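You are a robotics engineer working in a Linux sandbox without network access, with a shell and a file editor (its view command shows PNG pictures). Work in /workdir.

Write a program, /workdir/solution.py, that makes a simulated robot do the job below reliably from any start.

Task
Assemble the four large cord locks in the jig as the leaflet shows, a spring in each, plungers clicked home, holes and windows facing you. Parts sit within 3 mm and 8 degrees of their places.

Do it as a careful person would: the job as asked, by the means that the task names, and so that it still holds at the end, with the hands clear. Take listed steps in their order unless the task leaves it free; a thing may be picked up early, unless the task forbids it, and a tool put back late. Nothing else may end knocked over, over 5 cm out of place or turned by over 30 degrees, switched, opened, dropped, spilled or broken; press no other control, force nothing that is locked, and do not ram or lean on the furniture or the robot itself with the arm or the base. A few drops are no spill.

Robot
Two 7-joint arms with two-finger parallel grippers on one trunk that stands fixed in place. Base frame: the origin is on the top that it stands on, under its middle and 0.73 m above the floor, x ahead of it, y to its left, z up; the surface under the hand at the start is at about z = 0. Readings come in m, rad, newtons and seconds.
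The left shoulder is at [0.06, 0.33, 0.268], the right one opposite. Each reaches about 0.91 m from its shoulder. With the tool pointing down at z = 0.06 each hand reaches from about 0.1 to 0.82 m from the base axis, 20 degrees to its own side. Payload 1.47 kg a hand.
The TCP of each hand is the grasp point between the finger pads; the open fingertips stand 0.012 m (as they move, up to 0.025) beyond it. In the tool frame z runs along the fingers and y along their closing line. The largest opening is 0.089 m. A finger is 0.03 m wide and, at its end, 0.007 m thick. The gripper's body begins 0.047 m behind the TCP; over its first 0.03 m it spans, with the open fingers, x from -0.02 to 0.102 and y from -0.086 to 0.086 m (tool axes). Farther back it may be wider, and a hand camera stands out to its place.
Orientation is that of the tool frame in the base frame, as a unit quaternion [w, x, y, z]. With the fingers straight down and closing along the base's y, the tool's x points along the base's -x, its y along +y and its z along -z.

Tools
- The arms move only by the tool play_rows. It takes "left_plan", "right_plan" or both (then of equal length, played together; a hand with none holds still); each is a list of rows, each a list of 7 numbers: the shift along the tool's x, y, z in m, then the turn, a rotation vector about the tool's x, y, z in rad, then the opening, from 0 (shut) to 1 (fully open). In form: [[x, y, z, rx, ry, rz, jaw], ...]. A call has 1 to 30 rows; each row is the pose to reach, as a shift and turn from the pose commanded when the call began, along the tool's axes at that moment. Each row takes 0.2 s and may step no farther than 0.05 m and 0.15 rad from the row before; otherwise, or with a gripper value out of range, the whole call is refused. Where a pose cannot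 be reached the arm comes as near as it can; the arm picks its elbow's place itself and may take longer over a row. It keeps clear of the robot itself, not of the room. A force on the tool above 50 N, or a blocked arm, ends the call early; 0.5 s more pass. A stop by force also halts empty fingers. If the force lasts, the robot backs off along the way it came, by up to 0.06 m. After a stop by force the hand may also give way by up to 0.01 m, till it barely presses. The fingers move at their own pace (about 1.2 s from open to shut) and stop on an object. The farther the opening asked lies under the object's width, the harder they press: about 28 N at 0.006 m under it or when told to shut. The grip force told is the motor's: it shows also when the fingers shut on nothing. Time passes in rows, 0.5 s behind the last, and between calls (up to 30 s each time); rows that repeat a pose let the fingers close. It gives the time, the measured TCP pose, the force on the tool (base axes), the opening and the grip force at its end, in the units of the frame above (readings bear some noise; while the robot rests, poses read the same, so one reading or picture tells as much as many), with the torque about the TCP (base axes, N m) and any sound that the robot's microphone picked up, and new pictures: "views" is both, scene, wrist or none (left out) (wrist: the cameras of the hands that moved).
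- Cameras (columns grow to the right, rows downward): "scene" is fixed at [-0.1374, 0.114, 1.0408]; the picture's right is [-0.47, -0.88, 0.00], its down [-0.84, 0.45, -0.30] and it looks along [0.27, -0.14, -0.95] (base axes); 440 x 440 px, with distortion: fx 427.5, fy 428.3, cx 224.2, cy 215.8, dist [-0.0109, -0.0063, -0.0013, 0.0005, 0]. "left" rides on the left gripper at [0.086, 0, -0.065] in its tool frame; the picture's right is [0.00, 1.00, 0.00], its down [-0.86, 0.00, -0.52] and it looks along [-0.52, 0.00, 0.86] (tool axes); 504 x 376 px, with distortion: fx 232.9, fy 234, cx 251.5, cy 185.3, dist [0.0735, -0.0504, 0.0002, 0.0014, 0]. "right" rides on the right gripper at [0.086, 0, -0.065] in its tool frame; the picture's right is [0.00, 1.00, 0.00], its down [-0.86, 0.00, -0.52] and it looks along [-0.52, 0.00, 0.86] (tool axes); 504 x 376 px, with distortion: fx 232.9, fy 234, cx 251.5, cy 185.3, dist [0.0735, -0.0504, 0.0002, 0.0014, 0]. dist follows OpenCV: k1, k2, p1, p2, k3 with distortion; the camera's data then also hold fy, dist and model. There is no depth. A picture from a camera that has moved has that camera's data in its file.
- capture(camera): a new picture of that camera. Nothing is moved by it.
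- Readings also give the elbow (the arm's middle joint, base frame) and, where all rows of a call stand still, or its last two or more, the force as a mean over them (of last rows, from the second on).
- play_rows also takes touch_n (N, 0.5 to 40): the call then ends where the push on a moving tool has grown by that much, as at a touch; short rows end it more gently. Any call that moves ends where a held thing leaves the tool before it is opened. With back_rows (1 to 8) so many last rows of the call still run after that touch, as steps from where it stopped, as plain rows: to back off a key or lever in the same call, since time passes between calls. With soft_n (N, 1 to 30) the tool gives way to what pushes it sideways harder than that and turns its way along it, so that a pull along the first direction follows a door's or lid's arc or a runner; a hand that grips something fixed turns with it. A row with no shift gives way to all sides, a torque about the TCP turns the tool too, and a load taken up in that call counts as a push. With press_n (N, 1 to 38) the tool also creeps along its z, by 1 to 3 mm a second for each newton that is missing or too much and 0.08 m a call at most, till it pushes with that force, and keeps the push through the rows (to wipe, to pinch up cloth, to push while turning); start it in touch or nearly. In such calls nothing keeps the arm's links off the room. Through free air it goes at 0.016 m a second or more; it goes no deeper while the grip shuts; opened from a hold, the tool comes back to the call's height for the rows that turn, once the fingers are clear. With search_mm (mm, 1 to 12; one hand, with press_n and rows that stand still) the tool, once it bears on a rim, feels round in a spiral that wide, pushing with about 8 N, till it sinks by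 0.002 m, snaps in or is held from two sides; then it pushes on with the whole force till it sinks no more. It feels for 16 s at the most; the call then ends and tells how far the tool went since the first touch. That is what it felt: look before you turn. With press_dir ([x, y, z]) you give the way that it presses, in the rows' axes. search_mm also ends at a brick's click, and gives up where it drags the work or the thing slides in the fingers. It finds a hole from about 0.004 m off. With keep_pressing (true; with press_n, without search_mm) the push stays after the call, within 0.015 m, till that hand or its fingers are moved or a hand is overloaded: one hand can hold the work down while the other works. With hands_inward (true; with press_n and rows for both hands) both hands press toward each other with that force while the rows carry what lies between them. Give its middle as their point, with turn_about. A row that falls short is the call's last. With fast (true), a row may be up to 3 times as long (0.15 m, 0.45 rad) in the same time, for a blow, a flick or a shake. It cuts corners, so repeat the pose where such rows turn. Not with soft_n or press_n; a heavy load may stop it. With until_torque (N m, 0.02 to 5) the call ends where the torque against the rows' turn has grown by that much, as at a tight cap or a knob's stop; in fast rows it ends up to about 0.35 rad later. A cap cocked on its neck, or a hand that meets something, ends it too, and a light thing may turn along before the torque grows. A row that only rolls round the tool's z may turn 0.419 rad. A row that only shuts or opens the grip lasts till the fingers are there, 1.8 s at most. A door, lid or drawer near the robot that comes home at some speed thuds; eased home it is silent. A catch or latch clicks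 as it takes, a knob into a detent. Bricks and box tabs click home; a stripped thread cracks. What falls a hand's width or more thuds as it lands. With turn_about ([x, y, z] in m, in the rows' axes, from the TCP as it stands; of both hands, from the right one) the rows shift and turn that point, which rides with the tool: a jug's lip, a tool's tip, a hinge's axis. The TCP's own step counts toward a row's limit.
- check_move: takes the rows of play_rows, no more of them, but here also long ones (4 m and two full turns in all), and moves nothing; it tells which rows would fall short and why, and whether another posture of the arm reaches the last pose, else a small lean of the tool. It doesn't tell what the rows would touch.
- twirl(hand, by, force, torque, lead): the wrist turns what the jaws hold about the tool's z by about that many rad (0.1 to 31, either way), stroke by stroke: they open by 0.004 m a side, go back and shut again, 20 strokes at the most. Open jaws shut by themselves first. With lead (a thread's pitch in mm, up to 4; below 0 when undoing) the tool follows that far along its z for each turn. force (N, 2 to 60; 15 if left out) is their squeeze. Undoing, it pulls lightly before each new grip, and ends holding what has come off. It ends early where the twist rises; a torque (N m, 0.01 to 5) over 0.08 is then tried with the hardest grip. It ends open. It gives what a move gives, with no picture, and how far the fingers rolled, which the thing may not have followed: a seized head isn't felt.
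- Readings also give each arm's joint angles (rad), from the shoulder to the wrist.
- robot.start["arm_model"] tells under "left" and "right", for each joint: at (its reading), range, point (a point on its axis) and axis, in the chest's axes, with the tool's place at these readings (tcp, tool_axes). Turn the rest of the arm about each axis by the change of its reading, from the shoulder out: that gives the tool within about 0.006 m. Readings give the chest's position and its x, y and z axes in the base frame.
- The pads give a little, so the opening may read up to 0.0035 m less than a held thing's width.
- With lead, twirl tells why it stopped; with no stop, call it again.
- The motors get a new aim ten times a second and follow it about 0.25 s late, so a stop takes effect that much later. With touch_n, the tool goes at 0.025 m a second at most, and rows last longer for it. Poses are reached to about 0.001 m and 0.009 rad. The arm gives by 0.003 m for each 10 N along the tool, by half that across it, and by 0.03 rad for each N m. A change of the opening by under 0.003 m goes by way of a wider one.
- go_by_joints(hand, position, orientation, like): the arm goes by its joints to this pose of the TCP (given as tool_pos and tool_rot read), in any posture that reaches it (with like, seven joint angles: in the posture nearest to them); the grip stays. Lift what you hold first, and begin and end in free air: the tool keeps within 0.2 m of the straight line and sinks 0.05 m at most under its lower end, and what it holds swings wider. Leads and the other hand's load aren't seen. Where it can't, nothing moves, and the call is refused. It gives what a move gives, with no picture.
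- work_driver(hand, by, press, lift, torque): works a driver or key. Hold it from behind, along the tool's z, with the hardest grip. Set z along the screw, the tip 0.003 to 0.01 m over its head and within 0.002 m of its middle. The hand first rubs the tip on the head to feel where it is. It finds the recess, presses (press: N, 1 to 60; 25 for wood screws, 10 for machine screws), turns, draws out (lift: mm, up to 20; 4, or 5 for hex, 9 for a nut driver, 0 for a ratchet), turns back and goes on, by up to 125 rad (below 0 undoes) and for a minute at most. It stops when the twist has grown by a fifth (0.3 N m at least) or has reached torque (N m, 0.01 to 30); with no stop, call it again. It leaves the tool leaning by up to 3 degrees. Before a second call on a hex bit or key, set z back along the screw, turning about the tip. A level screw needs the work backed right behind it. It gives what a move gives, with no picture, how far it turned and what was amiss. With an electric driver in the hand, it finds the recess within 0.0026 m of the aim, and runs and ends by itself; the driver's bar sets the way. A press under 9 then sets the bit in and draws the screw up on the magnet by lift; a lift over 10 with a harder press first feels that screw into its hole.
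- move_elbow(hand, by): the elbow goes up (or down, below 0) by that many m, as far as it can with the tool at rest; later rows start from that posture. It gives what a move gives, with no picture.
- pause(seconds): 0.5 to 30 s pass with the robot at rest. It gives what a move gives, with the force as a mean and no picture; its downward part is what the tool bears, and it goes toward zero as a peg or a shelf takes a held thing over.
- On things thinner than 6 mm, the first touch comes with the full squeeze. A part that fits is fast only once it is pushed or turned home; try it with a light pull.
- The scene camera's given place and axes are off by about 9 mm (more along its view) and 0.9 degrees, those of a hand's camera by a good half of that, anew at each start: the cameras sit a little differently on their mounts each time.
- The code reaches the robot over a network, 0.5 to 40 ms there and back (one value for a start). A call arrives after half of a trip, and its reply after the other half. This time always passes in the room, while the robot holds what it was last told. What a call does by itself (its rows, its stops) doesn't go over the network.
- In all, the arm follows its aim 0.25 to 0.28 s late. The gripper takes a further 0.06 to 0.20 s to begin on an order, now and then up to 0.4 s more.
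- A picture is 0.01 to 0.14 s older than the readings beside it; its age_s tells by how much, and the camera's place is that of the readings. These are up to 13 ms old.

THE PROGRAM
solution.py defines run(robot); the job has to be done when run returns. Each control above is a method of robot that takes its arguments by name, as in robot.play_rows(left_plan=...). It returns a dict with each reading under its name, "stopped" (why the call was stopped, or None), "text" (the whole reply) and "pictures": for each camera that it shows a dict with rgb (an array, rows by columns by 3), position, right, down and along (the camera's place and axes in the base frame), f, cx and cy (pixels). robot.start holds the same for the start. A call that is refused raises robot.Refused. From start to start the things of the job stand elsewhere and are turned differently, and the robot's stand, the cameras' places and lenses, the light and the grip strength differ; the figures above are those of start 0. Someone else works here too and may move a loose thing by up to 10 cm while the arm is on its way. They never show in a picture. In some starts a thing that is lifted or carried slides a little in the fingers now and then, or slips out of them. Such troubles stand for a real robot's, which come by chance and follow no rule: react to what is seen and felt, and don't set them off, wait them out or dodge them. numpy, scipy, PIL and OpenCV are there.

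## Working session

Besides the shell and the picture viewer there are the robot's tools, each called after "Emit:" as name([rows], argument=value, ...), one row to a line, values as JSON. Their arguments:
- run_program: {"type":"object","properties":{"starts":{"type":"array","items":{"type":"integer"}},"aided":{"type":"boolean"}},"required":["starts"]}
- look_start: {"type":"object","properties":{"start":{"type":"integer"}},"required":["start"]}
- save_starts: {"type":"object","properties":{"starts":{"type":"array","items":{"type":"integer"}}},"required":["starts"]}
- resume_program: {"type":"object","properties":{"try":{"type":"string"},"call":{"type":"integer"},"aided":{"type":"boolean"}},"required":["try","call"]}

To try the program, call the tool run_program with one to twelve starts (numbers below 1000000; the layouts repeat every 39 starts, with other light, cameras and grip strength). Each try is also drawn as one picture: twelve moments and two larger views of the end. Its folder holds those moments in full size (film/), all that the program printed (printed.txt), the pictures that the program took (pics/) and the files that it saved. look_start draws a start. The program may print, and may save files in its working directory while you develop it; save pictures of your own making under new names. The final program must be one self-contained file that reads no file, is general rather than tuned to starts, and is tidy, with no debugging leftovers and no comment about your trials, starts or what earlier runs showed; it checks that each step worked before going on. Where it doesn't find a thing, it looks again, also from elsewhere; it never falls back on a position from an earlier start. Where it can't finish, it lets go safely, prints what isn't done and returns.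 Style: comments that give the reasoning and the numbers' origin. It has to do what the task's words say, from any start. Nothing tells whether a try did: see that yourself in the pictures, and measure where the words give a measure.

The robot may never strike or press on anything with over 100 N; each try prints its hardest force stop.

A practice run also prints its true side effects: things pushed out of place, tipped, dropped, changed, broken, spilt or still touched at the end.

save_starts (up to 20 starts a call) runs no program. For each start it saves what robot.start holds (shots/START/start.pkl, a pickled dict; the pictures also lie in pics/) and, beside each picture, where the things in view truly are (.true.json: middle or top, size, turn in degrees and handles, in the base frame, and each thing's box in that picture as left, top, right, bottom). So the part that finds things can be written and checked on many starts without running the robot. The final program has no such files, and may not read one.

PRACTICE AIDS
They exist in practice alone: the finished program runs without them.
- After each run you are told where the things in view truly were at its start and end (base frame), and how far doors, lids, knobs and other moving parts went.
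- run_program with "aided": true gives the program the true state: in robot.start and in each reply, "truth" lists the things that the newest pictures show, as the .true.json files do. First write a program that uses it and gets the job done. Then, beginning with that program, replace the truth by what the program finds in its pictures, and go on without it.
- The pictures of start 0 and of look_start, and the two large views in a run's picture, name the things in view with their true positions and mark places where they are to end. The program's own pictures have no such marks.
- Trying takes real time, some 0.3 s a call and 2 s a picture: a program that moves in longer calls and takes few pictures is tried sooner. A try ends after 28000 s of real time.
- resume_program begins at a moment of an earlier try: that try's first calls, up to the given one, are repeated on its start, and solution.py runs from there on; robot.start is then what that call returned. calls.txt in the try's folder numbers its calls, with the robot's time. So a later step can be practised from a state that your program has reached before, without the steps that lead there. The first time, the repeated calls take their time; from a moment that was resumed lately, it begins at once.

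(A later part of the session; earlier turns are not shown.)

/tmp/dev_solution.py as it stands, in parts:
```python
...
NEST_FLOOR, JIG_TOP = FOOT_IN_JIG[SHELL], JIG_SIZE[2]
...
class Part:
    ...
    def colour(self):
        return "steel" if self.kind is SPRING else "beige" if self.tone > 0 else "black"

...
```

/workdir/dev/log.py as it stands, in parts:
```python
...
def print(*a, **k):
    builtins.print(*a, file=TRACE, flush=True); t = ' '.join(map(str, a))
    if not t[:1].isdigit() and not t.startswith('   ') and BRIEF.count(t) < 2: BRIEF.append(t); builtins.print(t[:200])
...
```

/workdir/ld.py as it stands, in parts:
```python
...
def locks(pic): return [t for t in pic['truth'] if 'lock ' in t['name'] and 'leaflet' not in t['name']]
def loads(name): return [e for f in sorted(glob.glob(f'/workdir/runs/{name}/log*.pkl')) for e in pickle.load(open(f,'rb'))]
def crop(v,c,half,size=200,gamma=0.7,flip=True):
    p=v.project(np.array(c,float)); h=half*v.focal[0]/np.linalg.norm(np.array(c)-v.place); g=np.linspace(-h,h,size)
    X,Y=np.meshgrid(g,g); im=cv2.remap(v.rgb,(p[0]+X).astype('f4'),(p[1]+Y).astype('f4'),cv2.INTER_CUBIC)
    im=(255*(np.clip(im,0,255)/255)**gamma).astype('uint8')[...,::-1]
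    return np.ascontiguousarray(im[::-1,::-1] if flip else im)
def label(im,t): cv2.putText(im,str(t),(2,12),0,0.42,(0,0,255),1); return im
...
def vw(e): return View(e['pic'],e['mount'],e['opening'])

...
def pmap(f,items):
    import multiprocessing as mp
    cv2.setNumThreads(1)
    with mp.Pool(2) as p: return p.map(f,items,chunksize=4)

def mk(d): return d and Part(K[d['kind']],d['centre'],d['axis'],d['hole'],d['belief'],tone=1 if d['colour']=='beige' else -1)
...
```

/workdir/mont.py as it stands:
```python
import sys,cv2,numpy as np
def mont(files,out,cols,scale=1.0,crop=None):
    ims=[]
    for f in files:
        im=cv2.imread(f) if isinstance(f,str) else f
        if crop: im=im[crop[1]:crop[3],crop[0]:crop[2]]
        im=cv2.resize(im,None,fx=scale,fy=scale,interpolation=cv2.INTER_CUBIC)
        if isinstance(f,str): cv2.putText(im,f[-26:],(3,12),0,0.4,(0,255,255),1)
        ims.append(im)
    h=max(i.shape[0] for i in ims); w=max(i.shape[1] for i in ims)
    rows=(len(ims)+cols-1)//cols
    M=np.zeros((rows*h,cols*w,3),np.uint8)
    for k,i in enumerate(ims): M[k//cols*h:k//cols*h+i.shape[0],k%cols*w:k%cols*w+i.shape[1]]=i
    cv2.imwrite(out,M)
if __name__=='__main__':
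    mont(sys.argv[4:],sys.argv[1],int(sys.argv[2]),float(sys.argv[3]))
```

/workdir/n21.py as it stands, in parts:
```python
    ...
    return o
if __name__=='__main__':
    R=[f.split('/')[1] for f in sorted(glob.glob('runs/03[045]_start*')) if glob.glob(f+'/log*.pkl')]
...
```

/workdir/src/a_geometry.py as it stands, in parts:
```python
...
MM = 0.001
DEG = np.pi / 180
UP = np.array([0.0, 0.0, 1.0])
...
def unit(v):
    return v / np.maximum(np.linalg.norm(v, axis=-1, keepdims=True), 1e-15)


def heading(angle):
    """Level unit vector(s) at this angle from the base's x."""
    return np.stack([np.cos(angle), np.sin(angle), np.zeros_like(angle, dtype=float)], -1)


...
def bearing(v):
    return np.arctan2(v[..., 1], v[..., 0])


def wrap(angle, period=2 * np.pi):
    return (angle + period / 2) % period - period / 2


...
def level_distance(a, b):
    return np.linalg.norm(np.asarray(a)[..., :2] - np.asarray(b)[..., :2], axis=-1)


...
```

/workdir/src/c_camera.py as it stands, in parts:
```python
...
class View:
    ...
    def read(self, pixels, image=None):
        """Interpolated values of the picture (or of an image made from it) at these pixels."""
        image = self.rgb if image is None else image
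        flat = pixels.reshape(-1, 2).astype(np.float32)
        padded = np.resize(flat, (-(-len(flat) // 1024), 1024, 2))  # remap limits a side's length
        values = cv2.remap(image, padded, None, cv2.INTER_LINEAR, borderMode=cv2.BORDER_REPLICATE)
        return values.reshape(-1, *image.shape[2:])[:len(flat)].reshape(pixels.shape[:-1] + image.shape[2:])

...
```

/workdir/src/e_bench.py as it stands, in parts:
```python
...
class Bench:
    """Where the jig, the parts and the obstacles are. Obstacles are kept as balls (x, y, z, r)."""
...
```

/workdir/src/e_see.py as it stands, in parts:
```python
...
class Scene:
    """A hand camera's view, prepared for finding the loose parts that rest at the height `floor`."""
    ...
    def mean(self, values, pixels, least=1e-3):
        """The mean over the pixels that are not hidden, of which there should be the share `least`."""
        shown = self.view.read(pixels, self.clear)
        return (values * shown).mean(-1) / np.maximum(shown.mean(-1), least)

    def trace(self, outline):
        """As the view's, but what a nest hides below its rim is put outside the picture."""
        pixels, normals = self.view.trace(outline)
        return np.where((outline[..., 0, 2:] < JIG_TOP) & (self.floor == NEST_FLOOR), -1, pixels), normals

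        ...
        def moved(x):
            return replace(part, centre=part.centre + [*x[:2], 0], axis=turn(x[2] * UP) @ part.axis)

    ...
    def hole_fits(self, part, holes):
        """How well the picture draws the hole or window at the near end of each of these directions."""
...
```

Emit:
run_program(starts=[256,261,263,266,273,277], aided=true)

```text
start 256: the program ran to its end; ended at 565 s after 419 calls; force stops 0; side effects: none; picture: runs/038_start256/film.png
truly, at the start (base frame, m): large lock shell middle [0.677, -0.388, 0.011], turned -119.0 degrees; lock spring middle [0.266, -0.394, 0.007], turned 110.0 degrees; large lock shell middle [0.542, -0.459, 0.011], turned 84.0 degrees; lock spring middle [0.431, -0.372, 0.007], turned -105.0 degrees; large lock shell middle [0.419, -0.507, 0.011], turned -115.0 degrees; large lock shell middle [0.456, -0.323, 0.011], turned 128.0 degrees; large lock plunger middle [0.346, -0.262, 0.01], turned -160.0 degrees; large lock plunger middle [0.573, -0.271, 0.01], turned -13.0 degrees; large lock plunger middle [0.456, -0.396, 0.01], turned 131.0 degrees; large lock plunger middle [0.313, -0.295, 0.01], turned -9.0 degrees; spring block middle [0.361, -0.516, 0.006], turned 135.0 degrees; cord lock leaflet middle [0.224, -0.653, 0.133], turned 134.0 degrees; green buckle body middle [0.191, -0.138, 0.006], turned 130.0 degrees; stock carton middle [0.402, -0.875, 0.147], turned 140.0 degrees; stock carton middle [0.397, -0.871, 0.105], turned 136.0 degrees; yellow buckle body middle [0.132, -0.194, 0.006], turned 121.0 degrees
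truly, at the end (base frame, m): large lock shell middle [0.597, -0.392, 0.011], turned -118.0 degrees; large lock shell middle [0.445, -0.466, 0.026], turned -44.0 degrees; large lock shell middle [0.481, -0.503, 0.026], turned -45.0 degrees; large lock shell middle [0.456, -0.323, 0.011], turned 128.0 degrees; large lock plunger middle [0.346, -0.262, 0.01], turned -160.0 degrees; large lock plunger middle [0.573, -0.271, 0.01], turned -13.0 degrees; large lock plunger middle [0.481, -0.503, 0.038], turned 134.0 degrees; large lock plunger middle [0.445, -0.466, 0.038], turned 137.0 degrees; cord lock leaflet middle [0.224, -0.653, 0.133], turned 134.0 degrees; stock carton middle [0.402, -0.875, 0.147], turned 140.0 degrees; stock carton middle [0.397, -0.871, 0.105], turned 136.0 degrees; spring block middle [0.361, -0.516, 0.006], turned 135.0 degrees; stock carton middle [0.402, -0.875, 0.063], turned 132.0 degrees; stock carton middle [0.397, -0.871, 0.021], turned 137.0 degrees
skipping 3 pictures
find_jig None
find_jig (array([ 0.4212, -0.4538,  0.    ]), np.float64(-2.356194490192345))
All four locks are assembled.

start 261: the program ran to its end; ended at 696 s after 279 calls; force stops 0; side effects: none; picture: runs/038_start261/film.png
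truly, at the start (base frame, m): large lock shell middle [0.421, 0.439, 0.011], turned -25.0 degrees; large lock shell middle [0.392, 0.261, 0.011], turned -17.0 degrees; large lock shell middle [0.137, 0.196, 0.011], turned 14.0 degrees; large lock shell middle [0.209, 0.246, 0.011], turned -127.0 degrees; lock spring middle [0.389, 0.367, 0.007], turned -4.0 degrees; large lock plunger middle [0.222, -0.038, 0.01], turned -121.0 degrees; large lock plunger middle [0.279, 0.263, 0.01], turned 118.0 degrees; large lock plunger middle [0.327, -0.099, 0.01], turned 96.0 degrees; large lock plunger middle [0.264, -0.047, 0.01], turned 34.0 degrees; cord lock leaflet middle [0.604, 0.12, 0.133], turned -90.0 degrees; spring block middle [0.41, 0.12, 0.006], turned -90.0 degrees; stock carton middle [0.635, 0.403, 0.147], turned -85.0 degrees; cord spool middle [0.625, -0.15, 0.038], turned -160.0 degrees; stock carton middle [0.635, 0.397, 0.105], turned -89.0 degrees; stock carton middle [0.635, 0.403, 0.063], turned -93.0 degrees; cord spool middle [0.665, -0.23, 0.038], turned -104.0 degrees
truly, at the end (base frame, m): large lock shell middle [0.418, 0.399, 0.011], turned -16.0 degrees; large lock shell middle [0.315, 0.144, 0.026], turned 94.0 degrees; large lock shell middle [0.316, 0.195, 0.026], turned 90.0 degrees; large lock shell middle [0.273, 0.305, 0.011], turned -125.0 degrees; lock spring middle [0.389, 0.367, 0.007], turned -4.0 degrees; large lock plunger middle [0.316, 0.195, 0.038], turned -90.0 degrees; large lock plunger middle [0.315, 0.144, 0.038], turned -97.0 degrees; large lock plunger middle [0.327, -0.099, 0.01], turned 96.0 degrees; large lock plunger middle [0.264, -0.047, 0.01], turned 34.0 degrees; stock carton middle [0.635, 0.403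, 0.147], turned -85.0 degrees; stock carton middle [0.635, 0.397, 0.105], turned -89.0 degrees; stock carton middle [0.635, 0.403, 0.063], turned -93.0 degrees
skipping 3 pictures
find_jig None
find_jig None
find_jig (array([0.3259, 0.1147, 0.    ]), np.float64(0.0))
Setback: the steel spring slipped out of the fingers.
The spring in shell 2 leans; rocking the shell.
All four locks are assembled.

start 263: the program ran to its end; ended at 630 s after 243 calls; force stops 0; side effects: none; picture: runs/038_start263/film.png
truly, at the start (base frame, m): large lock shell middle [0.168, 0.171, 0.011], turned -162.0 degrees; lock spring middle [0.236, 0.161, 0.007], turned 42.0 degrees; large lock shell middle [0.358, -0.045, 0.011], turned -73.0 degrees; lock spring middle [0.184, 0.112, 0.007], turned -73.0 degrees; large lock shell middle [0.381, 0.401, 0.011], turned 45.0 degrees; lock spring middle [0.261, 0.228, 0.007], turned 3.0 degrees; large lock shell middle [0.312, 0.303, 0.011], turned 37.0 degrees; lock spring middle [0.398, -0.162, 0.007], turned 93.0 degrees; large lock plunger middle [0.323, -0.171, 0.01], turned 82.0 degrees; large lock plunger middle [0.155, 0.015, 0.01], turned -166.0 degrees; large lock plunger middle [0.225, 0.044, 0.01], turned -171.0 degrees; large lock plunger middle [0.124, -0.122, 0.01], turned -15.0 degrees; cord lock leaflet middle [0.604, 0.12, 0.133], turned -90.0 degrees; spring block middle [0.41, 0.12, 0.006], turned -90.0 degrees; cord spool middle [0.625, -0.15, 0.038], turned -160.0 degrees; stock carton middle [0.635, 0.403, 0.147], turned -85.0 degrees
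truly, at the end (base frame, m): large lock shell middle [0.315, 0.194, 0.026], turned -93.0 degrees; lock spring middle [0.396, 0.242, 0.003], turned -10.0 degrees; large lock shell middle [0.316, 0.146, 0.026], turned 92.0 degrees; large lock shell middle [0.415, 0.42, 0.011], turned 36.0 degrees; large lock shell middle [0.312, 0.303, 0.011], turned 37.0 degrees; large lock plunger middle [0.323, -0.171, 0.01], turned 82.0 degrees; large lock plunger middle [0.316, 0.146, 0.038], turned -89.0 degrees; large lock plunger middle [0.315, 0.194, 0.038], turned -92.0 degrees; large lock plunger middle [0.124, -0.122, 0.01], turned -15.0 degrees; stock carton middle [0.635, 0.403, 0.147], turned -85.0 degrees; stock carton middle [0.635, 0.397, 0.105], turned -89.0 degrees; stock carton middle [0.635, 0.403, 0.063], turned -93.0 degrees
skipping 3 pictures
find_jig None
find_jig None
find_jig (array([0.314 , 0.1085, 0.    ]), np.float64(0.0))
Setback: the steel spring slipped out of the fingers.
SPRING 1 None []
SPRING 1 None []
Setback: there is no spring in nest 1.
All four locks are assembled.

start 266: the program ran to its end; ended at 424 s after 152 calls; force stops 0; side effects: none; picture: runs/038_start266/film.png
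truly, at the start (base frame, m): large lock shell middle [0.258, 0.368, 0.011], turned 21.0 degrees; large lock shell middle [0.412, 0.178, 0.011], turned 39.0 degrees; large lock shell middle [0.429, 0.591, 0.011], turned 4.0 degrees; large lock shell middle [0.469, 0.517, 0.011], turned -46.0 degrees; large lock plunger middle [0.42, 0.116, 0.01], turned 33.0 degrees; large lock plunger middle [0.301, 0.171, 0.01], turned -71.0 degrees; large lock plunger middle [0.359, 0.202, 0.01], turned 92.0 degrees; large lock plunger middle [0.373, 0.243, 0.01], turned -22.0 degrees; cord spool middle [0.625, 0.1, 0.038], turned -160.0 degrees; cord spool middle [0.605, -0.055, 0.038], turned -52.0 degrees; yellow buckle body middle [0.344, -0.02, 0.006], turned -104.0 degrees; blue buckle body middle [0.426, -0.093, 0.006], turned -84.0 degrees; cord spool middle [0.665, 0.02, 0.038], turned -104.0 degrees; black buckle body middle [0.344, -0.092, 0.007], turned -82.0 degrees; green buckle body middle [0.263, -0.017, 0.006], turned -95.0 degrees; spring block middle [0.41, 0.37, 0.006], turned -90.0 degrees
truly, at the end (base frame, m): large lock shell middle [0.316, 0.445, 0.026], turned 90.0 degrees; large lock shell middle [0.412, 0.178, 0.011], turned 39.0 degrees; large lock shell middle [0.354, 0.59, 0.011], turned 14.0 degrees; lock spring middle [0.383, 0.551, 0.007], turned -165.0 degrees; large lock shell middle [0.316, 0.395, 0.026], turned 91.0 degrees; large lock plunger middle [0.42, 0.116, 0.01], turned 33.0 degrees; large lock plunger middle [0.301, 0.171, 0.01], turned -71.0 degrees; large lock plunger middle [0.316, 0.445, 0.038], turned 92.0 degrees; large lock plunger middle [0.316, 0.395, 0.038], turned 90.0 degrees; stock carton middle [0.635, 0.653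, 0.147], turned -85.0 degrees; stock carton middle [0.635, 0.647, 0.105], turned -89.0 degrees; stock carton middle [0.635, 0.653, 0.063], turned -93.0 degrees; stock carton middle [0.635, 0.647, 0.021], turned -88.0 degrees; spring block middle [0.41, 0.37, 0.006], turned -90.0 degrees; cord lock leaflet middle [0.604, 0.37, 0.133], turned -90.0 degrees
skipping 3 pictures
find_jig None
find_jig None
find_jig (array([0.3135, 0.3655, 0.    ]), np.float64(0.0))
All four locks are assembled.

start 273: the program ran to its end; ended at 628 s after 268 calls; force stops 0; side effects: none; picture: runs/038_start273/film.png
truly, at the start (base frame, m): large lock shell middle [0.104, 0.074, 0.011], turned 163.0 degrees; large lock shell middle [0.387, 0.218, 0.011], turned 64.0 degrees; large lock shell middle [0.123, 0.195, 0.011], turned 102.0 degrees; large lock shell middle [0.215, 0.179, 0.011], turned -106.0 degrees; lock spring middle [0.212, -0.13, 0.007], turned 121.0 degrees; large lock plunger middle [0.351, -0.046, 0.01], turned 6.0 degrees; large lock plunger middle [0.128, -0.235, 0.01], turned -15.0 degrees; large lock plunger middle [0.222, 0.06, 0.01], turned -4.0 degrees; large lock plunger middle [0.467, -0.182, 0.01], turned 71.0 degrees; stock carton middle [0.585, 0.353, 0.147], turned -85.0 degrees; stock carton middle [0.585, 0.347, 0.105], turned -89.0 degrees; stock carton middle [0.585, 0.353, 0.063], turned -93.0 degrees; cord lock leaflet middle [0.55, 0.067, 0.133], turned -88.0 degrees; stock carton middle [0.585, 0.347, 0.021], turned -88.0 degrees; spring block middle [0.36, 0.07, 0.006], turned -90.0 degrees; cord spool middle [0.575, -0.2, 0.038], turned -160.0 degrees
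truly, at the end (base frame, m): large lock shell middle [0.265, 0.146, 0.026], turned -91.0 degrees; large lock shell middle [0.387, 0.218, 0.011], turned 64.0 degrees; lock spring middle [0.087, 0.212, 0.007], turned -153.0 degrees; large lock shell middle [0.159, 0.127, 0.011], turned -59.0 degrees; large lock plunger middle [0.351, -0.046, 0.01], turned 6.0 degrees; large lock plunger middle [0.265, 0.146, 0.038], turned -1.0 degrees; large lock plunger middle [0.467, -0.182, 0.01], turned 71.0 degrees; spring block middle [0.36, 0.07, 0.006], turned -90.0 degrees; buckle leaflet middle [0.554, -0.63, 0.133], turned -90.0 degrees; cord lock leaflet middle [0.55, 0.067, 0.133], turned -88.0 degrees; green buckle body middle [0.213, -0.317, 0.006], turned -95.0 degrees; blue buckle body middle [0.376, -0.393, 0.006], turned -84.0 degrees; yellow buckle body middle [0.294, -0.32, 0.006], turned -104.0 degrees; black buckle body middle [0.294, -0.392, 0.007], turned -82.0 degrees; red buckle body middle [0.203, -0.392, 0.006], turned -80.0 degrees; cord spool middle [0.555, -0.355, 0.038], turned -52.0 degrees
skipping 3 pictures
find_jig None
find_jig None
find_jig (array([0.256 , 0.0675, 0.    ]), np.float64(0.0))
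Setback: the right arm was stopped on its way.
Setback: the black shell slipped out of the fingers.
Setback: the black shell slipped out of the fingers.
All four locks are assembled.

start 277: the program ran to its end; ended at 502 s after 199 calls; force stops 0; side effects: none; picture: runs/038_start277/film.png
truly, at the start (base frame, m): large lock shell middle [0.243, 0.474, 0.011], turned -110.0 degrees; lock spring middle [0.394, 0.324, 0.007], turned 102.0 degrees; large lock shell middle [0.171, 0.541, 0.011], turned -162.0 degrees; lock spring middle [0.294, 0.235, 0.007], turned 14.0 degrees; large lock shell middle [0.324, 0.73, 0.011], turned 45.0 degrees; large lock shell middle [0.408, 0.6, 0.011], turned -129.0 degrees; large lock plunger middle [0.444, 0.291, 0.01], turned -61.0 degrees; large lock plunger middle [0.455, 0.478, 0.01], turned 69.0 degrees; large lock plunger middle [0.352, 0.116, 0.01], turned -160.0 degrees; large lock plunger middle [0.162, 0.314, 0.01], turned 120.0 degrees; cord spool middle [0.605, -0.005, 0.038], turned -52.0 degrees; blue buckle body middle [0.426, -0.043, 0.006], turned -84.0 degrees; yellow buckle body middle [0.344, 0.03, 0.006], turned -104.0 degrees; black buckle body middle [0.344, -0.042, 0.007], turned -82.0 degrees; cord spool middle [0.625, 0.15, 0.038], turned -160.0 degrees; cord spool middle [0.665, 0.07, 0.038], turned -104.0 degrees
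truly, at the end (base frame, m): large lock shell middle [0.315, 0.493, 0.026], turned -91.0 degrees; large lock shell middle [0.314, 0.444, 0.026], turned -91.0 degrees; large lock shell middle [0.135, 0.72, 0.011], turned 76.0 degrees; large lock shell middle [0.408, 0.6, 0.011], turned -129.0 degrees; large lock plunger middle [0.315, 0.493, 0.038], turned -89.0 degrees; large lock plunger middle [0.314, 0.444, 0.038], turned -90.0 degrees; large lock plunger middle [0.352, 0.116, 0.01], turned -160.0 degrees; large lock plunger middle [0.162, 0.314, 0.01], turned 120.0 degrees
skipping 3 pictures
find_jig None
find_jig None
find_jig (array([0.315 , 0.3995, 0.    ]), np.float64(0.017453292519943098))
Setback: the black shell slipped out of the fingers.
Setback: there is no shell in nest 1.
All four locks are assembled.
```

```bash
cd /workdir && echo "unclicked:" && grep -h "^      plunger [1-4] " runs/038*/trace.txt | awk '{printf "%s ",$3}'; echo; echo "clicked:"; grep -h "^      plunger [1-4] " runs/03[0147]*/trace.txt | awk '{print $3}' | sort -n | uniq -c | awk '{printf "%s:%s ",$2,$1}'; echo
python - <<'E'
import glob,re,collections
c=collections.Counter()
for f in sorted(glob.glob('runs/0[23]*/trace.txt')):
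    r=int(f.split('/')[1][:3])
    if r not in (29,30,31,34,37): continue
    L=[l for l in open(f).read().splitlines() if 'put_plunger' in l and re.match(r'\d+ ',l)]
    seq=[]
    for l in L:
        k=l.split()[2].split('put_plunger')[1]
        if k.startswith('/bring_over'): 
            if seq: c[' '.join(seq)]+=1
            seq=[]
        elif 'can_follow' not in k:
            seq.append(k.split('/')[1][:4]+('!' if 'stopped' in l else '')+('S' if 'snap' in l else ''))
            if seq[-1].startswith('let_') and len(seq)>1 and not any('S' in s for s in seq) and not seq[-2].startswith('let_'): print(f,l[:60])
    if seq: c[' '.join(seq)]+=1
for k,v in c.most_common(): print(v,k)
E
```

```text
unclicked:
1.0 1.5 1.5 2.0 1.5 1.5 1.5 1.5 1.5 1.75 2.0 1.5 
clicked:
-2.0:2 -0.5:3 -0.25:7 0.0:6 None:8 0.25:24 0.5:49 0.75:44 1.0:31 1.25:5 1.5:1 
159 feel stra stra!S let_ let_
58 feel stra straS let_ let_
4 feel! feel!
1 feel feel stra stra!S let_ let_
1 feel! feel stra stra!S let_ let_
```

```bash
cd /workdir && python ev.py 038_start273 | cut -c1-600; grep -n "put_plunger/bring_over t" -A9 runs/038_start273/trace.txt | cut -c1-250 | head -50; grep -n "stopped on its way" -B4 runs/038_start273/trace.txt | cut -c1-330
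```

```text
 c blsh(101.7,73.)b8.9 blsh(103.4,75.3)b10.6 22:GRIP(l104,73,32,90,0 o 0.0276 g 16.0) 27:DO(l266,146,50,-165,0)
 c blsh(263.9,147.1)b17.8 c besh(213.7,178.)b6.8 c c besh(212.7,181.2)b6.2 39:GRIP(l216,178,31,168,6 o 0.0272 g 16.3) 45:DO(l267,96,50,180,6)
 c besh(265.2,94.7)b15.6 c stsp(200.7,89.3)b7.8 c stsp(200.3,89.7)b7.3 stsp(201.1,89.8)b6.2 56:GRIP(l202,89,32,150,0 o 0.0063 g 22.5) 60:DO(l265,145,76,180,-0)
 c stsp(211.2,-129.6)b9.1 c stsp(210.6,-129.6)b7.1 stsp(210.9,-129.7)b4.8 72:GRIP(l211,-129,32,120,-0 o 0.0067 g 22.3) 76:DO(l263,95,75,180,0)
 c blpl(220.7,60.5)b6.5T c blpl(220.3,60.7)b6.2T c c blpl(222.,60.6)b0.6 c blpl(222.5,61.3)b4.9 c blpl(221.2,60.4)b5.1 c c blpl(221.1,60.9)b6.3 97:GRIP(l212,60,36,-173,0 o 0.014 g 14.9) 102:DO(l255,145,69,-168,-0)
 c NO sl*6 X*10 P P X c c 140:Setback: the right arm was stopped on its way.
 P X c c bepl(127.6,-233.8)b5.9 X X c c bepl(126.7,-234.4)b5.9 X X c bepl(126.2,-234.6)b8.4 X*8 c bepl(136.8,-241.1)b3.7 X*3 c bepl(127.,-233.7)b3.3 X sl*13 bepl(126.6,-234.)b7.5 208:GRIP(l132,-231,37,-129,15 o 0.0143 g 15.3) 214:DOWN(l168,-86,37,-129,15)
 c bepl(162.2,-90.8)b6.7 c bepl(162.9,-89.1)b8.5 c bepl(163.4,-90.2)b3.3 c bepl(163.4,-89.9)b4.3 c bepl(163.9,-89.1)b4.2 c c bepl(163.6,-90.2)b4.6 bepl(163.7,-90.2)b8.5 232:GRIP(l166,-90,38,-94,0 o 0.0143 g 14.1) 237:DO(l265,96,70,-170,0)
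 c blsh(120.8,194.4)b9.8 blsh(120.1,195.1)b10.5 247:GRIP(l134,196,29,-169,33 o 0.0267 g 14.4) 253:DOWN(l198,115,31,-159,33)
 c blsh(184.8,110.4)b12.0 c c blsh(187.8,111.8)b11.4 blsh(187.,111.8)b15.5 264:GRIP(l187,111,32,21,-0 o 0.0269 g 13.8) 267:Setback: the black shell slipped out of the fingers.
 268:Setback: the black shell slipped out of the fingers.

134:100 [372+8.5] do/attempt/take_turn/put_plunger/bring_over t291 l 20 [254.9 144.8  77.6] [-168.1   -0.2] o 0.014 g 14.9 F [-0.7, -0.5, -0.8] 
135-     #33 shell [0.265, 0.146, 0.026] y89 t0 tool[10.8  1.7 51.6]; spring [0.265, 0.146, 0.024] y72 t0 tool[10.8  1.7 53.6]; plunger [0.264, 0.147, 0.051] y0 t0 tool[10.1  0.5 26.6] held[10.   0.  26.7]
136-101 [380+2.2] do/attempt/take_turn/put_plunger/feel_for/straight t292 l 2 [254.7 145.1  68.6] [-168.1   -0.2] o 0.014 g 14.4 F [0.4, -0.7, 0.5] 
137-102 [383+2.8] do/attempt/take_turn/put_plunger/let_go/set_jaw t294 l 1 [254.7 145.1  68.6] [-168.1   -0.2] o 0.0224 g 0.1 F [-0.5, 0.0, -1.1] 
138-103 [385+1.8] do/attempt/take_turn/put_plunger/let_go/lift t295 l 6 [255.4 144.5  81.2] [-168.1   -0.2] o 0.0224 g 0.1 F [0.2, 0.0, 0.0] 
139-105 [387+3.7] do/attempt/take_turn/check_plunger/inspect t298 l 11 [239.2 132.4  84.9] [-155.2   37.8] o 0.0604 g 0.1 F [-0.8, 0.5, -0.3] 
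140-     #34 shell [0.265, 0.146, 0.026] y89 t0; plunger [0.265, 0.146, 0.038] y-1 t0 
141-      plunger 1 1.5
142-107 [392+6.1] do/attempt/take_turn/fetch/find/study/go_close t304 l 23 [137.8 229.3  59.9] [110.1  38. ] o 0.0442 g 0.0 F [-0.1, 0.6, -0.1] 
143-     #35  
--
303:235 [726+9.7] do/attempt/take_turn/put_plunger/bring_over t558 l 26 [265.5  97.6  80.5] [-169.6    0.1] o 0.0143 g 13.9 F [-0.4, -0.5, 0.6] 
304-     #67 shell [0.265, 0.096, 0.026] y88 t0 tool[ 0.2  2.3 54.5]; spring [0.265, 0.096, 0.024] y15 t0 tool[ 0.2  2.3 56.5]; plunger [0.266, 0.097, 0.052] y89 t0 tool[ 1.3  1.5 28.5] held[-0.2  0.  28.9]
305-236 [736+1.8] do/attempt/take_turn/put_plunger/feel_for/straight t559 l 2 [265.2  95.6  70.5] [-169.6    0.1] o 0.0143 g 13.7 F [0.5, 0.1, -0.5] 
306-237 [738+1.3] do/attempt/take_turn/put_plunger/let_go/set_jaw t560 l 1 [265.1  95.6  70.4] [-169.6    0.1] o 0.0224 g 0.0 F [-0.8, 0.2, -1.1] 
307-238 [739+1.6] do/attempt/take_turn/put_plunger/let_go/lift t562 l 6 [266.2  95.   81.4] [-169.6    0.1] o 0.0224 g 0.0 F [-1.1, 0.0, 0.5] 
308-240 [741+3.4] do/attempt/take_turn/check_plunger/inspect t564 l 11 [238.5  82.6  86.7] [-155.1   37.8] o 0.0606 g 0.0 F [-0.5, -0.3, 0.5] 
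309-     #68 shell [0.265, 0.096, 0.026] y88 t0; plunger [0.265, 0.096, 0.038] y89 t0 
310-      plunger 2 1.75
311-242 [745+4.4] do/attempt/fetch/find/study/go_close t568 l 15 [ 91.4 189.5  58.2] [-169.8   38.1] o 0.0578 g 0.1 F [0.4, -1.0, -0.3] 
312-     #69 shell [0.123, 0.195, 0.011] y-78 t0 
181-139 [481+3.4] do/attempt/take_turn/fetch/find/study/go_close t354 r 16 [ 235.5 -264.9  149.7] [-156.4   27.4] o 0.044 g 0.0 F [-0.1, -0.1, -0.1] 
182-140 [484+3.9] do/attempt/take_turn/fetch/find/study/go_close t357 r 16 [ 118.6 -247.9   73. ] [-119.9   38. ] o 0.044 g 0.1 F [0.2, -0.3, -1.0] 
183-     TEXT t: 357.2 left_tool_pos: [0.3601, 0.63, 0.3303] left_tool_rot: [0.001, 0.708, -0.706, 0.001] left_wrist_force: [0.9, 0.4, -0.1] left_moment: [-0.02, 0.05, -0.01] left_opening: 0.0886 left_grip_force: 0.1 left_joint angles: [0.314, -0.344, -0.93, 1.937, -0.276, 1.422, -2.114] left_elbow: [0.006, 0.391
184-     #42 plunger [0.128, -0.235, 0.01] y-15 t0 
185:Setback: the right arm was stopped on its way.
```

```bash
cd /workdir && sed -n 105,133p runs/038_start273/trace.txt | grep -v "can_follow\|update_map" | cut -c1-200; cat ld.py; cat n15.py
```

```text
79 [296+4.4] do/attempt/take_turn/check_spring/inspect t235 l 13 [193.6  94.6  58.8] [-180.   -11.9] o 0.0149 g 0.0 F [0.7, -0.1, -0.1] 
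     #25 shell [0.265, 0.096, 0.026] y88 t0; spring [0.265, 0.096, 0.024] y15 t0 
      spring 2 upright [0]
81 [301+4.7] do/attempt/take_turn/fetch/find/study/go_close t239 l 18 [190.2  58.4  53.7] [-180.    0.] o 0.0441 g 0.0 F [0.8, -0.1, -0.7] 
     #26 plunger [0.222, 0.06, 0.01] y-4 t0 
       add seen black plunger [220.7  60.5   9.5] b6.5 -> black plunger [219.5  59.7   7. ] b50.0 axis[ 0.98 -0.17 -0.  ] hs0.00 es-0.22
83 [308+6.0] do/attempt/take_turn/fetch/find/study/go_close t245 l 20 [191.8  75.7  53.5] [150.   -0.1] o 0.0441 g 0.0 F [0.5, -0.3, 0.6] 
     #27 plunger [0.222, 0.06, 0.01] y-4 t0 
       add seen black plunger [220.3  60.7   9.5] b6.2 -> black plunger [221.6  60.6   7. ] b50.0 axis[ 0.98 -0.17 -0.  ] hs0.00 es-0.32
85 [316+4.5] do/attempt/take_turn/fetch/find/study/go_close t249 l 18 [208.5  65.9  82.3] [52.8 15.1] o 0.0441 g 0.0 F [-0.2, 0.8, -0.7] 
86 [320+6.4] do/attempt/take_turn/fetch/find/study/go_close t254 l 18 [232.1  58.7  58.4] [-10.   24.7] o 0.0441 g 0.1 F [0.4, 0.6, 0.4] 
     #28 plunger [0.222, 0.06, 0.01] y-4 t0 
       add seen black plunger [222.   60.6   9.5] b0.6 -> black plunger [220.8  60.5   9.5] b50.0 y85.0 hs0.35 es2.43
88 [328+6.9] do/attempt/take_turn/fetch/find/study/go_close t259 l 21 [247.6  73.9  59.3] [27.9 37.9] o 0.0441 g 0.0 F [0.3, -1.3, 0.4] 
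     #29 plunger [0.222, 0.06, 0.01] y-4 t0 
       add seen black plunger [222.5  61.3   9.5] b4.9 -> black plunger [220.9  60.6   9.5] b50.0 y85.0 hs0.35 es2.77
90 [337+6.6] do/attempt/take_turn/fetch/find/study/go_close t266 l 26 [244.5  39.1  54.1] [-41.9   0.1] o 0.0441 g 0.1 F [-0.1, 0.1, 0.2] 
     #30 plunger [0.222, 0.06, 0.01] y-4 t0 
       add seen black plunger [221.2  60.4   9.5] b5.1 -> black plunger [221.   60.6   9.5] b50.0 y84.8 hs0.36 es3.92
92 [345+5.6] do/attempt/take_turn/fetch/find/study/go_close t272 l 24 [213.7  41.5  79.1] [104.5  -0. ] o 0.0441 g 0.1 F [-0.2, 0.3, -0.6] 
93 [351+6.4] do/attempt/take_turn/fetch/find/study/go_close t277 l 23 [192.8  45.1  54.4] [-152.2    0. ] o 0.0441 g 0.1 F [0.6, -0.3, 0.5] 
     #31 plunger [0.222, 0.06, 0.01] y-4 t0 
       add seen black plunger [221.1  60.9   9.5] b6.3 -> black plunger [221.   60.6   9.5] b50.0 y85.3 hs0.38 es5.05
95 [359+6.2] do/attempt/take_turn/fetch/pick/grip/hover t282 l 19 [211.9  58.8  55.7] [-172.7    0.1] o 0.0222 g 0.1 F [0.5, -0.2, 0.1] 
     #32 plunger [0.222, 0.06, 0.01] y-4 t0 
96 [365+1.4] do/attempt/take_turn/fetch/pick/grip/feel_for/straight t284 l 4 [212.1  59.7  36.3] [-172.7    0.2] o 0.0222 g 0.1 F [0.0, -0.2, 0.4] 
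97 [367+1.6] do/attempt/take_turn/fetch/pick/grip/set_jaw t285 l 1 [212.   60.   36.2] [-172.7    0.2] o 0.014 g 14.9 F [0.1, 0.9, 0.7] 
98 [368+3.3] do/attempt/take_turn/fetch/pick/lift t287 l 7 [212.9  59.6  93.2] [-172.7    0.2] o 0.014 g 14.5 F [0.5, -1.1, -0.4] 
import os
os.environ['OMP_NUM_THREADS']=os.environ['OPENBLAS_NUM_THREADS']='1'
import glob,pickle,sys,time
exec(''.join(open(f).read() for f in sorted(glob.glob('/workdir/src/*.py'))))
from mont import mont
np.set_printoptions(suppress=True,precision=4,linewidth=200)
def load(n): return pickle.load(open(glob.glob(f'/workdir/runs/{int(n):03d}_*/log.pkl')[0],'rb'))
def locks(pic): return [t for t in pic['truth'] if 'lock ' in t['name'] and 'leaflet' not in t['name']]
def loads(name): return [e for f in sorted(glob.glob(f'/workdir/runs/{name}/log*.pkl')) for e in pickle.load(open(f,'rb'))]
def crop(v,c,half,size=200,gamma=0.7,flip=True):
    p=v.project(np.array(c,float)); h=half*v.focal[0]/np.linalg.norm(np.array(c)-v.place); g=np.linspace(-h,h,size)
    X,Y=np.meshgrid(g,g); im=cv2.remap(v.rgb,(p[0]+X).astype('f4'),(p[1]+Y).astype('f4'),cv2.INTER_CUBIC)
    im=(255*(np.clip(im,0,255)/255)**gamma).astype('uint8')[...,::-1]
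    return np.ascontiguousarray(im[::-1,::-1] if flip else im)
def label(im,t): cv2.putText(im,str(t),(2,12),0,0.42,(0,0,255),1); return im
RUNS=['010_start47','010_start61','011_start41','011_start43','011_start54','011_start55','011_start60','011_start62']
def true_part(e,kind,c,tol=0.015):
    T=[t for t in locks(e['pic']) if kind in t['name'] and level_distance(t['centre'],c)<tol]
    return T[0] if T else None
import os
CAL=pickle.load(open('/workdir/cal.pkl','rb')) if os.path.exists('/workdir/cal.pkl') else {}
def entries(runs=None):
    for r in runs or RUNS:
        L=loads(r); main=L[0]['cam']
        for i,e in enumerate(L):
            if e['cam']==main:
                if r in CAL: e['mount'],e['jig']=CAL[r][0],CAL[r][1:]
                else: last=[x for x in L if x['cam']==main][-1]; e['mount'],e['jig']=last['mount'],last['jig']
                yield r,i,e
def vw(e): return View(e['pic'],e['mount'],e['opening'])

K={'shell':SHELL,'spring':SPRING,'plunger':PLUNGER}
def bn(e):
    b=Bench(*e['jig'])
    for n in b.nests:
        if any(level_distance(t['centre'],n.centre)<0.01 for t in locks(e['pic'])): n.parts={1:1}
    return b
def pmap(f,items):
    import multiprocessing as mp
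    cv2.setNumThreads(1)
    with mp.Pool(2) as p: return p.map(f,items,chunksize=4)

def mk(d): return d and Part(K[d['kind']],d['centre'],d['axis'],d['hole'],d['belief'],tone=1 if d['colour']=='beige' else -1)
def ents(pat):
    for f in sorted(glob.glob(f'/workdir/runs/{pat}/')):
        r=f.split('/')[-2]; L=loads(r)
        for i,e in enumerate(L):
            last=[x for x in L if x['cam']==e['cam']][-1]
            if last['mount'] is None: continue
            e['mount'],e['jig']=last['mount'],L[-1]['jig']; yield r,i,e
# crops of all pictures of a run that have a point in view
from ld import *
run=sys.argv[1]; c=np.array([float(x) for x in sys.argv[2:5]]); a,b=int(sys.argv[5]),int(sys.argv[6]); half=float(sys.argv[7]) if len(sys.argv)>7 else 0.03
ims=[]
for e in loads(run):
    if a<=e['n']<=b and e['cam']!='scene' and e['mount'] is not None:
        v=vw(e); p=v.project(c)
        if np.linalg.norm(c-v.place)<0.3 and (c-v.place)@v.axes[:,2]>0 and 0<p[0]<504 and 0<p[1]<376:
            s=c-v.place; bb=Bench(*e['jig']); sc=Scene(v,bb); q=sc.identify(c)
            ims.append(label(crop(v,c,half,220),f"{e['n']} d{bearing(s)/DEG:.0f} e{np.arcsin(-unit(s)[2])/DEG:.0f} {np.linalg.norm(s)*1000:.0f} {q.kind.name[:2]}{q.belief:.1f}"))
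ims=ims[:24]
while len(ims)%6: ims.append(ims[0]*0)
cv2.imwrite('v/a.png',np.vstack([np.hstack(ims[i:i+6]) for i in range(0,len(ims),6)]))
```

```bash
cd /workdir && cat > o1.py <<'E'
from ld import *
L=loads('038_start273'); ims=[]
for i in range(26,35):
    e=L[i]; v=vw(e); c=np.array([0.222,0.060,0.0095]) if i<33 else np.array([0.264,0.147,0.051]) if i==33 else np.array([0.265,0.146,0.036])
    s=c-v.place
    ims.append(label(crop(v,c,0.018,300),f"{i} d{bearing(s)/DEG:.0f} e{np.arcsin(-unit(s)[2])/DEG:.0f} {np.linalg.norm(s)*1000:.0f}"))
ims.append(ims[0]*0)
cv2.imwrite('v/a.png',np.vstack([np.hstack(ims[i:i+5]) for i in range(0,10,5)]))
E
python o1.py
```

```text
(no output)
```

View /workdir/v/a.png

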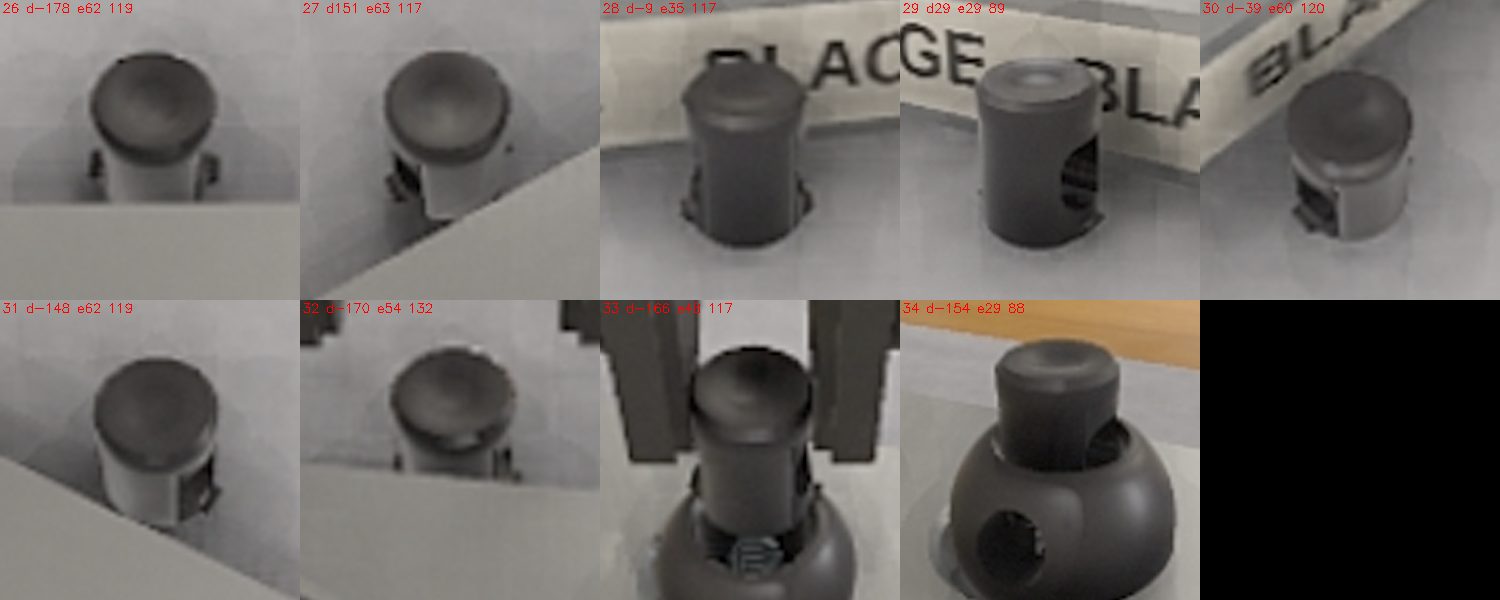

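```bash
cd /workdir && cat > o2.py <<'E'
import glob,re,numpy as np
good=[];bad=[];fin=[]
for f in sorted(glob.glob('runs/0[23]*/trace.txt')):
    r=int(f.split('/')[1][:3])
    if r<27: continue
    truth=None;last=None;n=0
    for l in open(f).read().splitlines():
        m=re.match(r'\s+#\d+ (.*)',l)
        if m:
            t=re.findall(r'plunger \[[^]]*\] y(-?\d+) t(\d+)',m[1]); truth=t[0] if len(t)==1 else None
        m=re.search(r'-> (\w+) plunger \[[^]]*\] b(\S+) y(\S+) hs(\S+)',l)
        if m and truth and int(truth[1])<5:
            err=(float(m[3])-int(truth[0])+90)%180-90; last=(float(m[4]),err,m[1],f.split('/')[1]); (good if abs(err)<10 else bad).append(last)
        if 'put_plunger/bring_over t' in l and last: fin.append(last); last=None
print(len(good),len(bad),len(fin))
print('good pct',np.percentile([g[0] for g in good],[1,5,10,25,50]).round(2))
print('bad',sorted((round(b[0],2),round(b[1])) for b in bad)[-25:])
print('final',[(b[0],round(b[1]),b[2][:2]) for b in sorted(fin)[:14]], np.percentile([g[0] for g in fin],[5,10,25,50]).round(2))
print('final err',np.percentile([abs(g[1]) for g in fin],[50,90,99]).round(1), sorted([(round(abs(g[1]),1),g[0],g[3]) for g in fin])[-6:])
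E
python o2.py
cat > o3.py <<'E'
# has_turned: absolute fits at the expected direction, and with the held plunger's hole turned on purpose
from ld import *
def work(r):
    o=[]; L=loads(r)
    for e in L:
        if not e['tag'].endswith('put_plunger/bring_over'): continue
        v=vw(e); b=Bench(*e['jig']); sc=Scene(v,b,NEST_FLOOR); p=mk(e['held']).moved(v.tool_place,v.tool_axes)
        T=[t for t in locks(e['pic']) if 'plunger' in t['name'] and level_distance(t['centre'],p.centre)<0.01]
        if not T: continue
        err=wrap(bearing(p.hole)/DEG-90-T[0]['yaw'],180)
        turns=np.arange(-90,90,2)*DEG
        fits=np.max([sc.hole_fits(replace(p,centre=p.centre+s*UP),heading(bearing(p.hole)+turns)) for s in (-MM,0,MM)],axis=0)
        o.append((round(float(fits[np.abs(turns)<9*DEG].max()),2),round(float(fits.max()),2),round(err),p.colour[:2],r))
    return o
if __name__=='__main__':
    R=sum(pmap(work,[f.split('/')[1] for f in sorted(glob.glob('runs/03[01478]_*'))]),[]); R.sort(); print(len(R)); print(R[:14]); print(np.percentile([r[0] for r in R],[5,25,50])); print([r for r in R if abs(r[2])>6])
E
python o3.py
```

```text
2244 114 256
good pct [0.21 0.3  0.38 0.51 0.67]
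bad [(0.23, -75), (0.23, -74), (0.23, 14), (0.23, 31), (0.23, 82), (0.24, -28), (0.24, 14), (0.24, 72), (0.25, -74), (0.25, -27), (0.26, 77), (0.28, -74), (0.3, 31), (0.3, 32), (0.35, -87), (0.35, 89), (0.35, 89), (0.36, -86), (0.36, 89), (0.37, -31), (0.38, -86), (0.38, 89), (0.41, -28), (0.41, -28), (0.49, -11)]
final [(0.38, 89, 'bl'), (0.54, 0, 'be'), (0.58, -3, 'be'), (0.6, 1, 'bl'), (0.61, 0, 'bl'), (0.61, 4, 'bl'), (0.62, 0, 'bl'), (0.64, -1, 'bl'), (0.64, 1, 'bl'), (0.65, -2, 'be'), (0.65, 0, 'bl'), (0.66, 1, 'be'), (0.67, -1, 'bl'), (0.67, 0, 'be')] [0.67 0.72 0.8  0.89]
final err [0.6 1.6 3.7] [(3.6, 0.61, '027_start143'), (3.6, 0.79, '028_start133'), (3.7, 0.74, '030_start147'), (3.7, 0.85, '031_start172'), (3.8, 0.74, '031_start159'), (89.3, 0.38, '038_start273')]
189
[(0.11, 0.23, 1, 'bl', '031_start172'), (0.14, 0.26, 90, 'bl', '038_start273'), (0.17, 0.2, 1, 'bl', '037_start238'), (0.2, 0.26, 1, 'bl', '031_start220'), (0.2, 0.29, 1, 'be', '037_start154'), (0.24, 0.24, 1, 'bl', '034_start172'), (0.24, 0.26, -1, 'bl', '034_start177'), (0.24, 0.31, 0, 'bl', '030_start144'), (0.26, 0.26, 0, 'bl', '030_start147'), (0.26, 0.26, 3, 'be', '030_start153'), (0.26, 0.29, 0, 'bl', '030_start151'), (0.26, 0.3, 0, 'bl', '034_start191'), (0.27, 0.27, 0, 'bl', '034_start171'), (0.27, 0.29, 1, 'be', '037_start154')]
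[0.26 0.35 0.41]
[(0.14, 0.26, 90, 'bl', '038_start273')]
```

```bash
cd /workdir && cat > o4.py <<'E'
import glob,re,numpy as np
S=[]
for f in sorted(glob.glob('runs/0[23]*/trace.txt')):
    r=int(f.split('/')[1][:3])
    if r<27: continue
    seq=[]
    for l in open(f).read().splitlines():
        m=re.search(r'-> (\w+) plunger \[[^]]*\] b(\S+) .*hs(\S+)',l)
        if m: seq.append(float(m[3]))
        if re.search(r'fetch/pick/grip/hover t',l) and seq: S.append(seq); seq=[]
        if 'set_jaw' in l: seq=[]
print(len(S), sorted(s[-1] for s in S)[:15])
print('weak after 2:',np.mean([s[1]<0.45 for s in S if len(s)>1]),'after 3:',np.mean([s[2]<0.45 for s in S if len(s)>2]), 'looks',np.bincount([len(s) for s in S]))
E
python o4.py
```

```text
266 [0.0, 0.0, 0.0, 0.21, 0.27, 0.34, 0.35, 0.38, 0.42, 0.46, 0.48, 0.48, 0.48, 0.49, 0.49]
weak after 2: 0.30566037735849055 after 3: 0.12075471698113208 looks [ 0  1  0  0 98 63 96  2  1  1  0  1  1  0  0  0  0  1  0  0  1]
```

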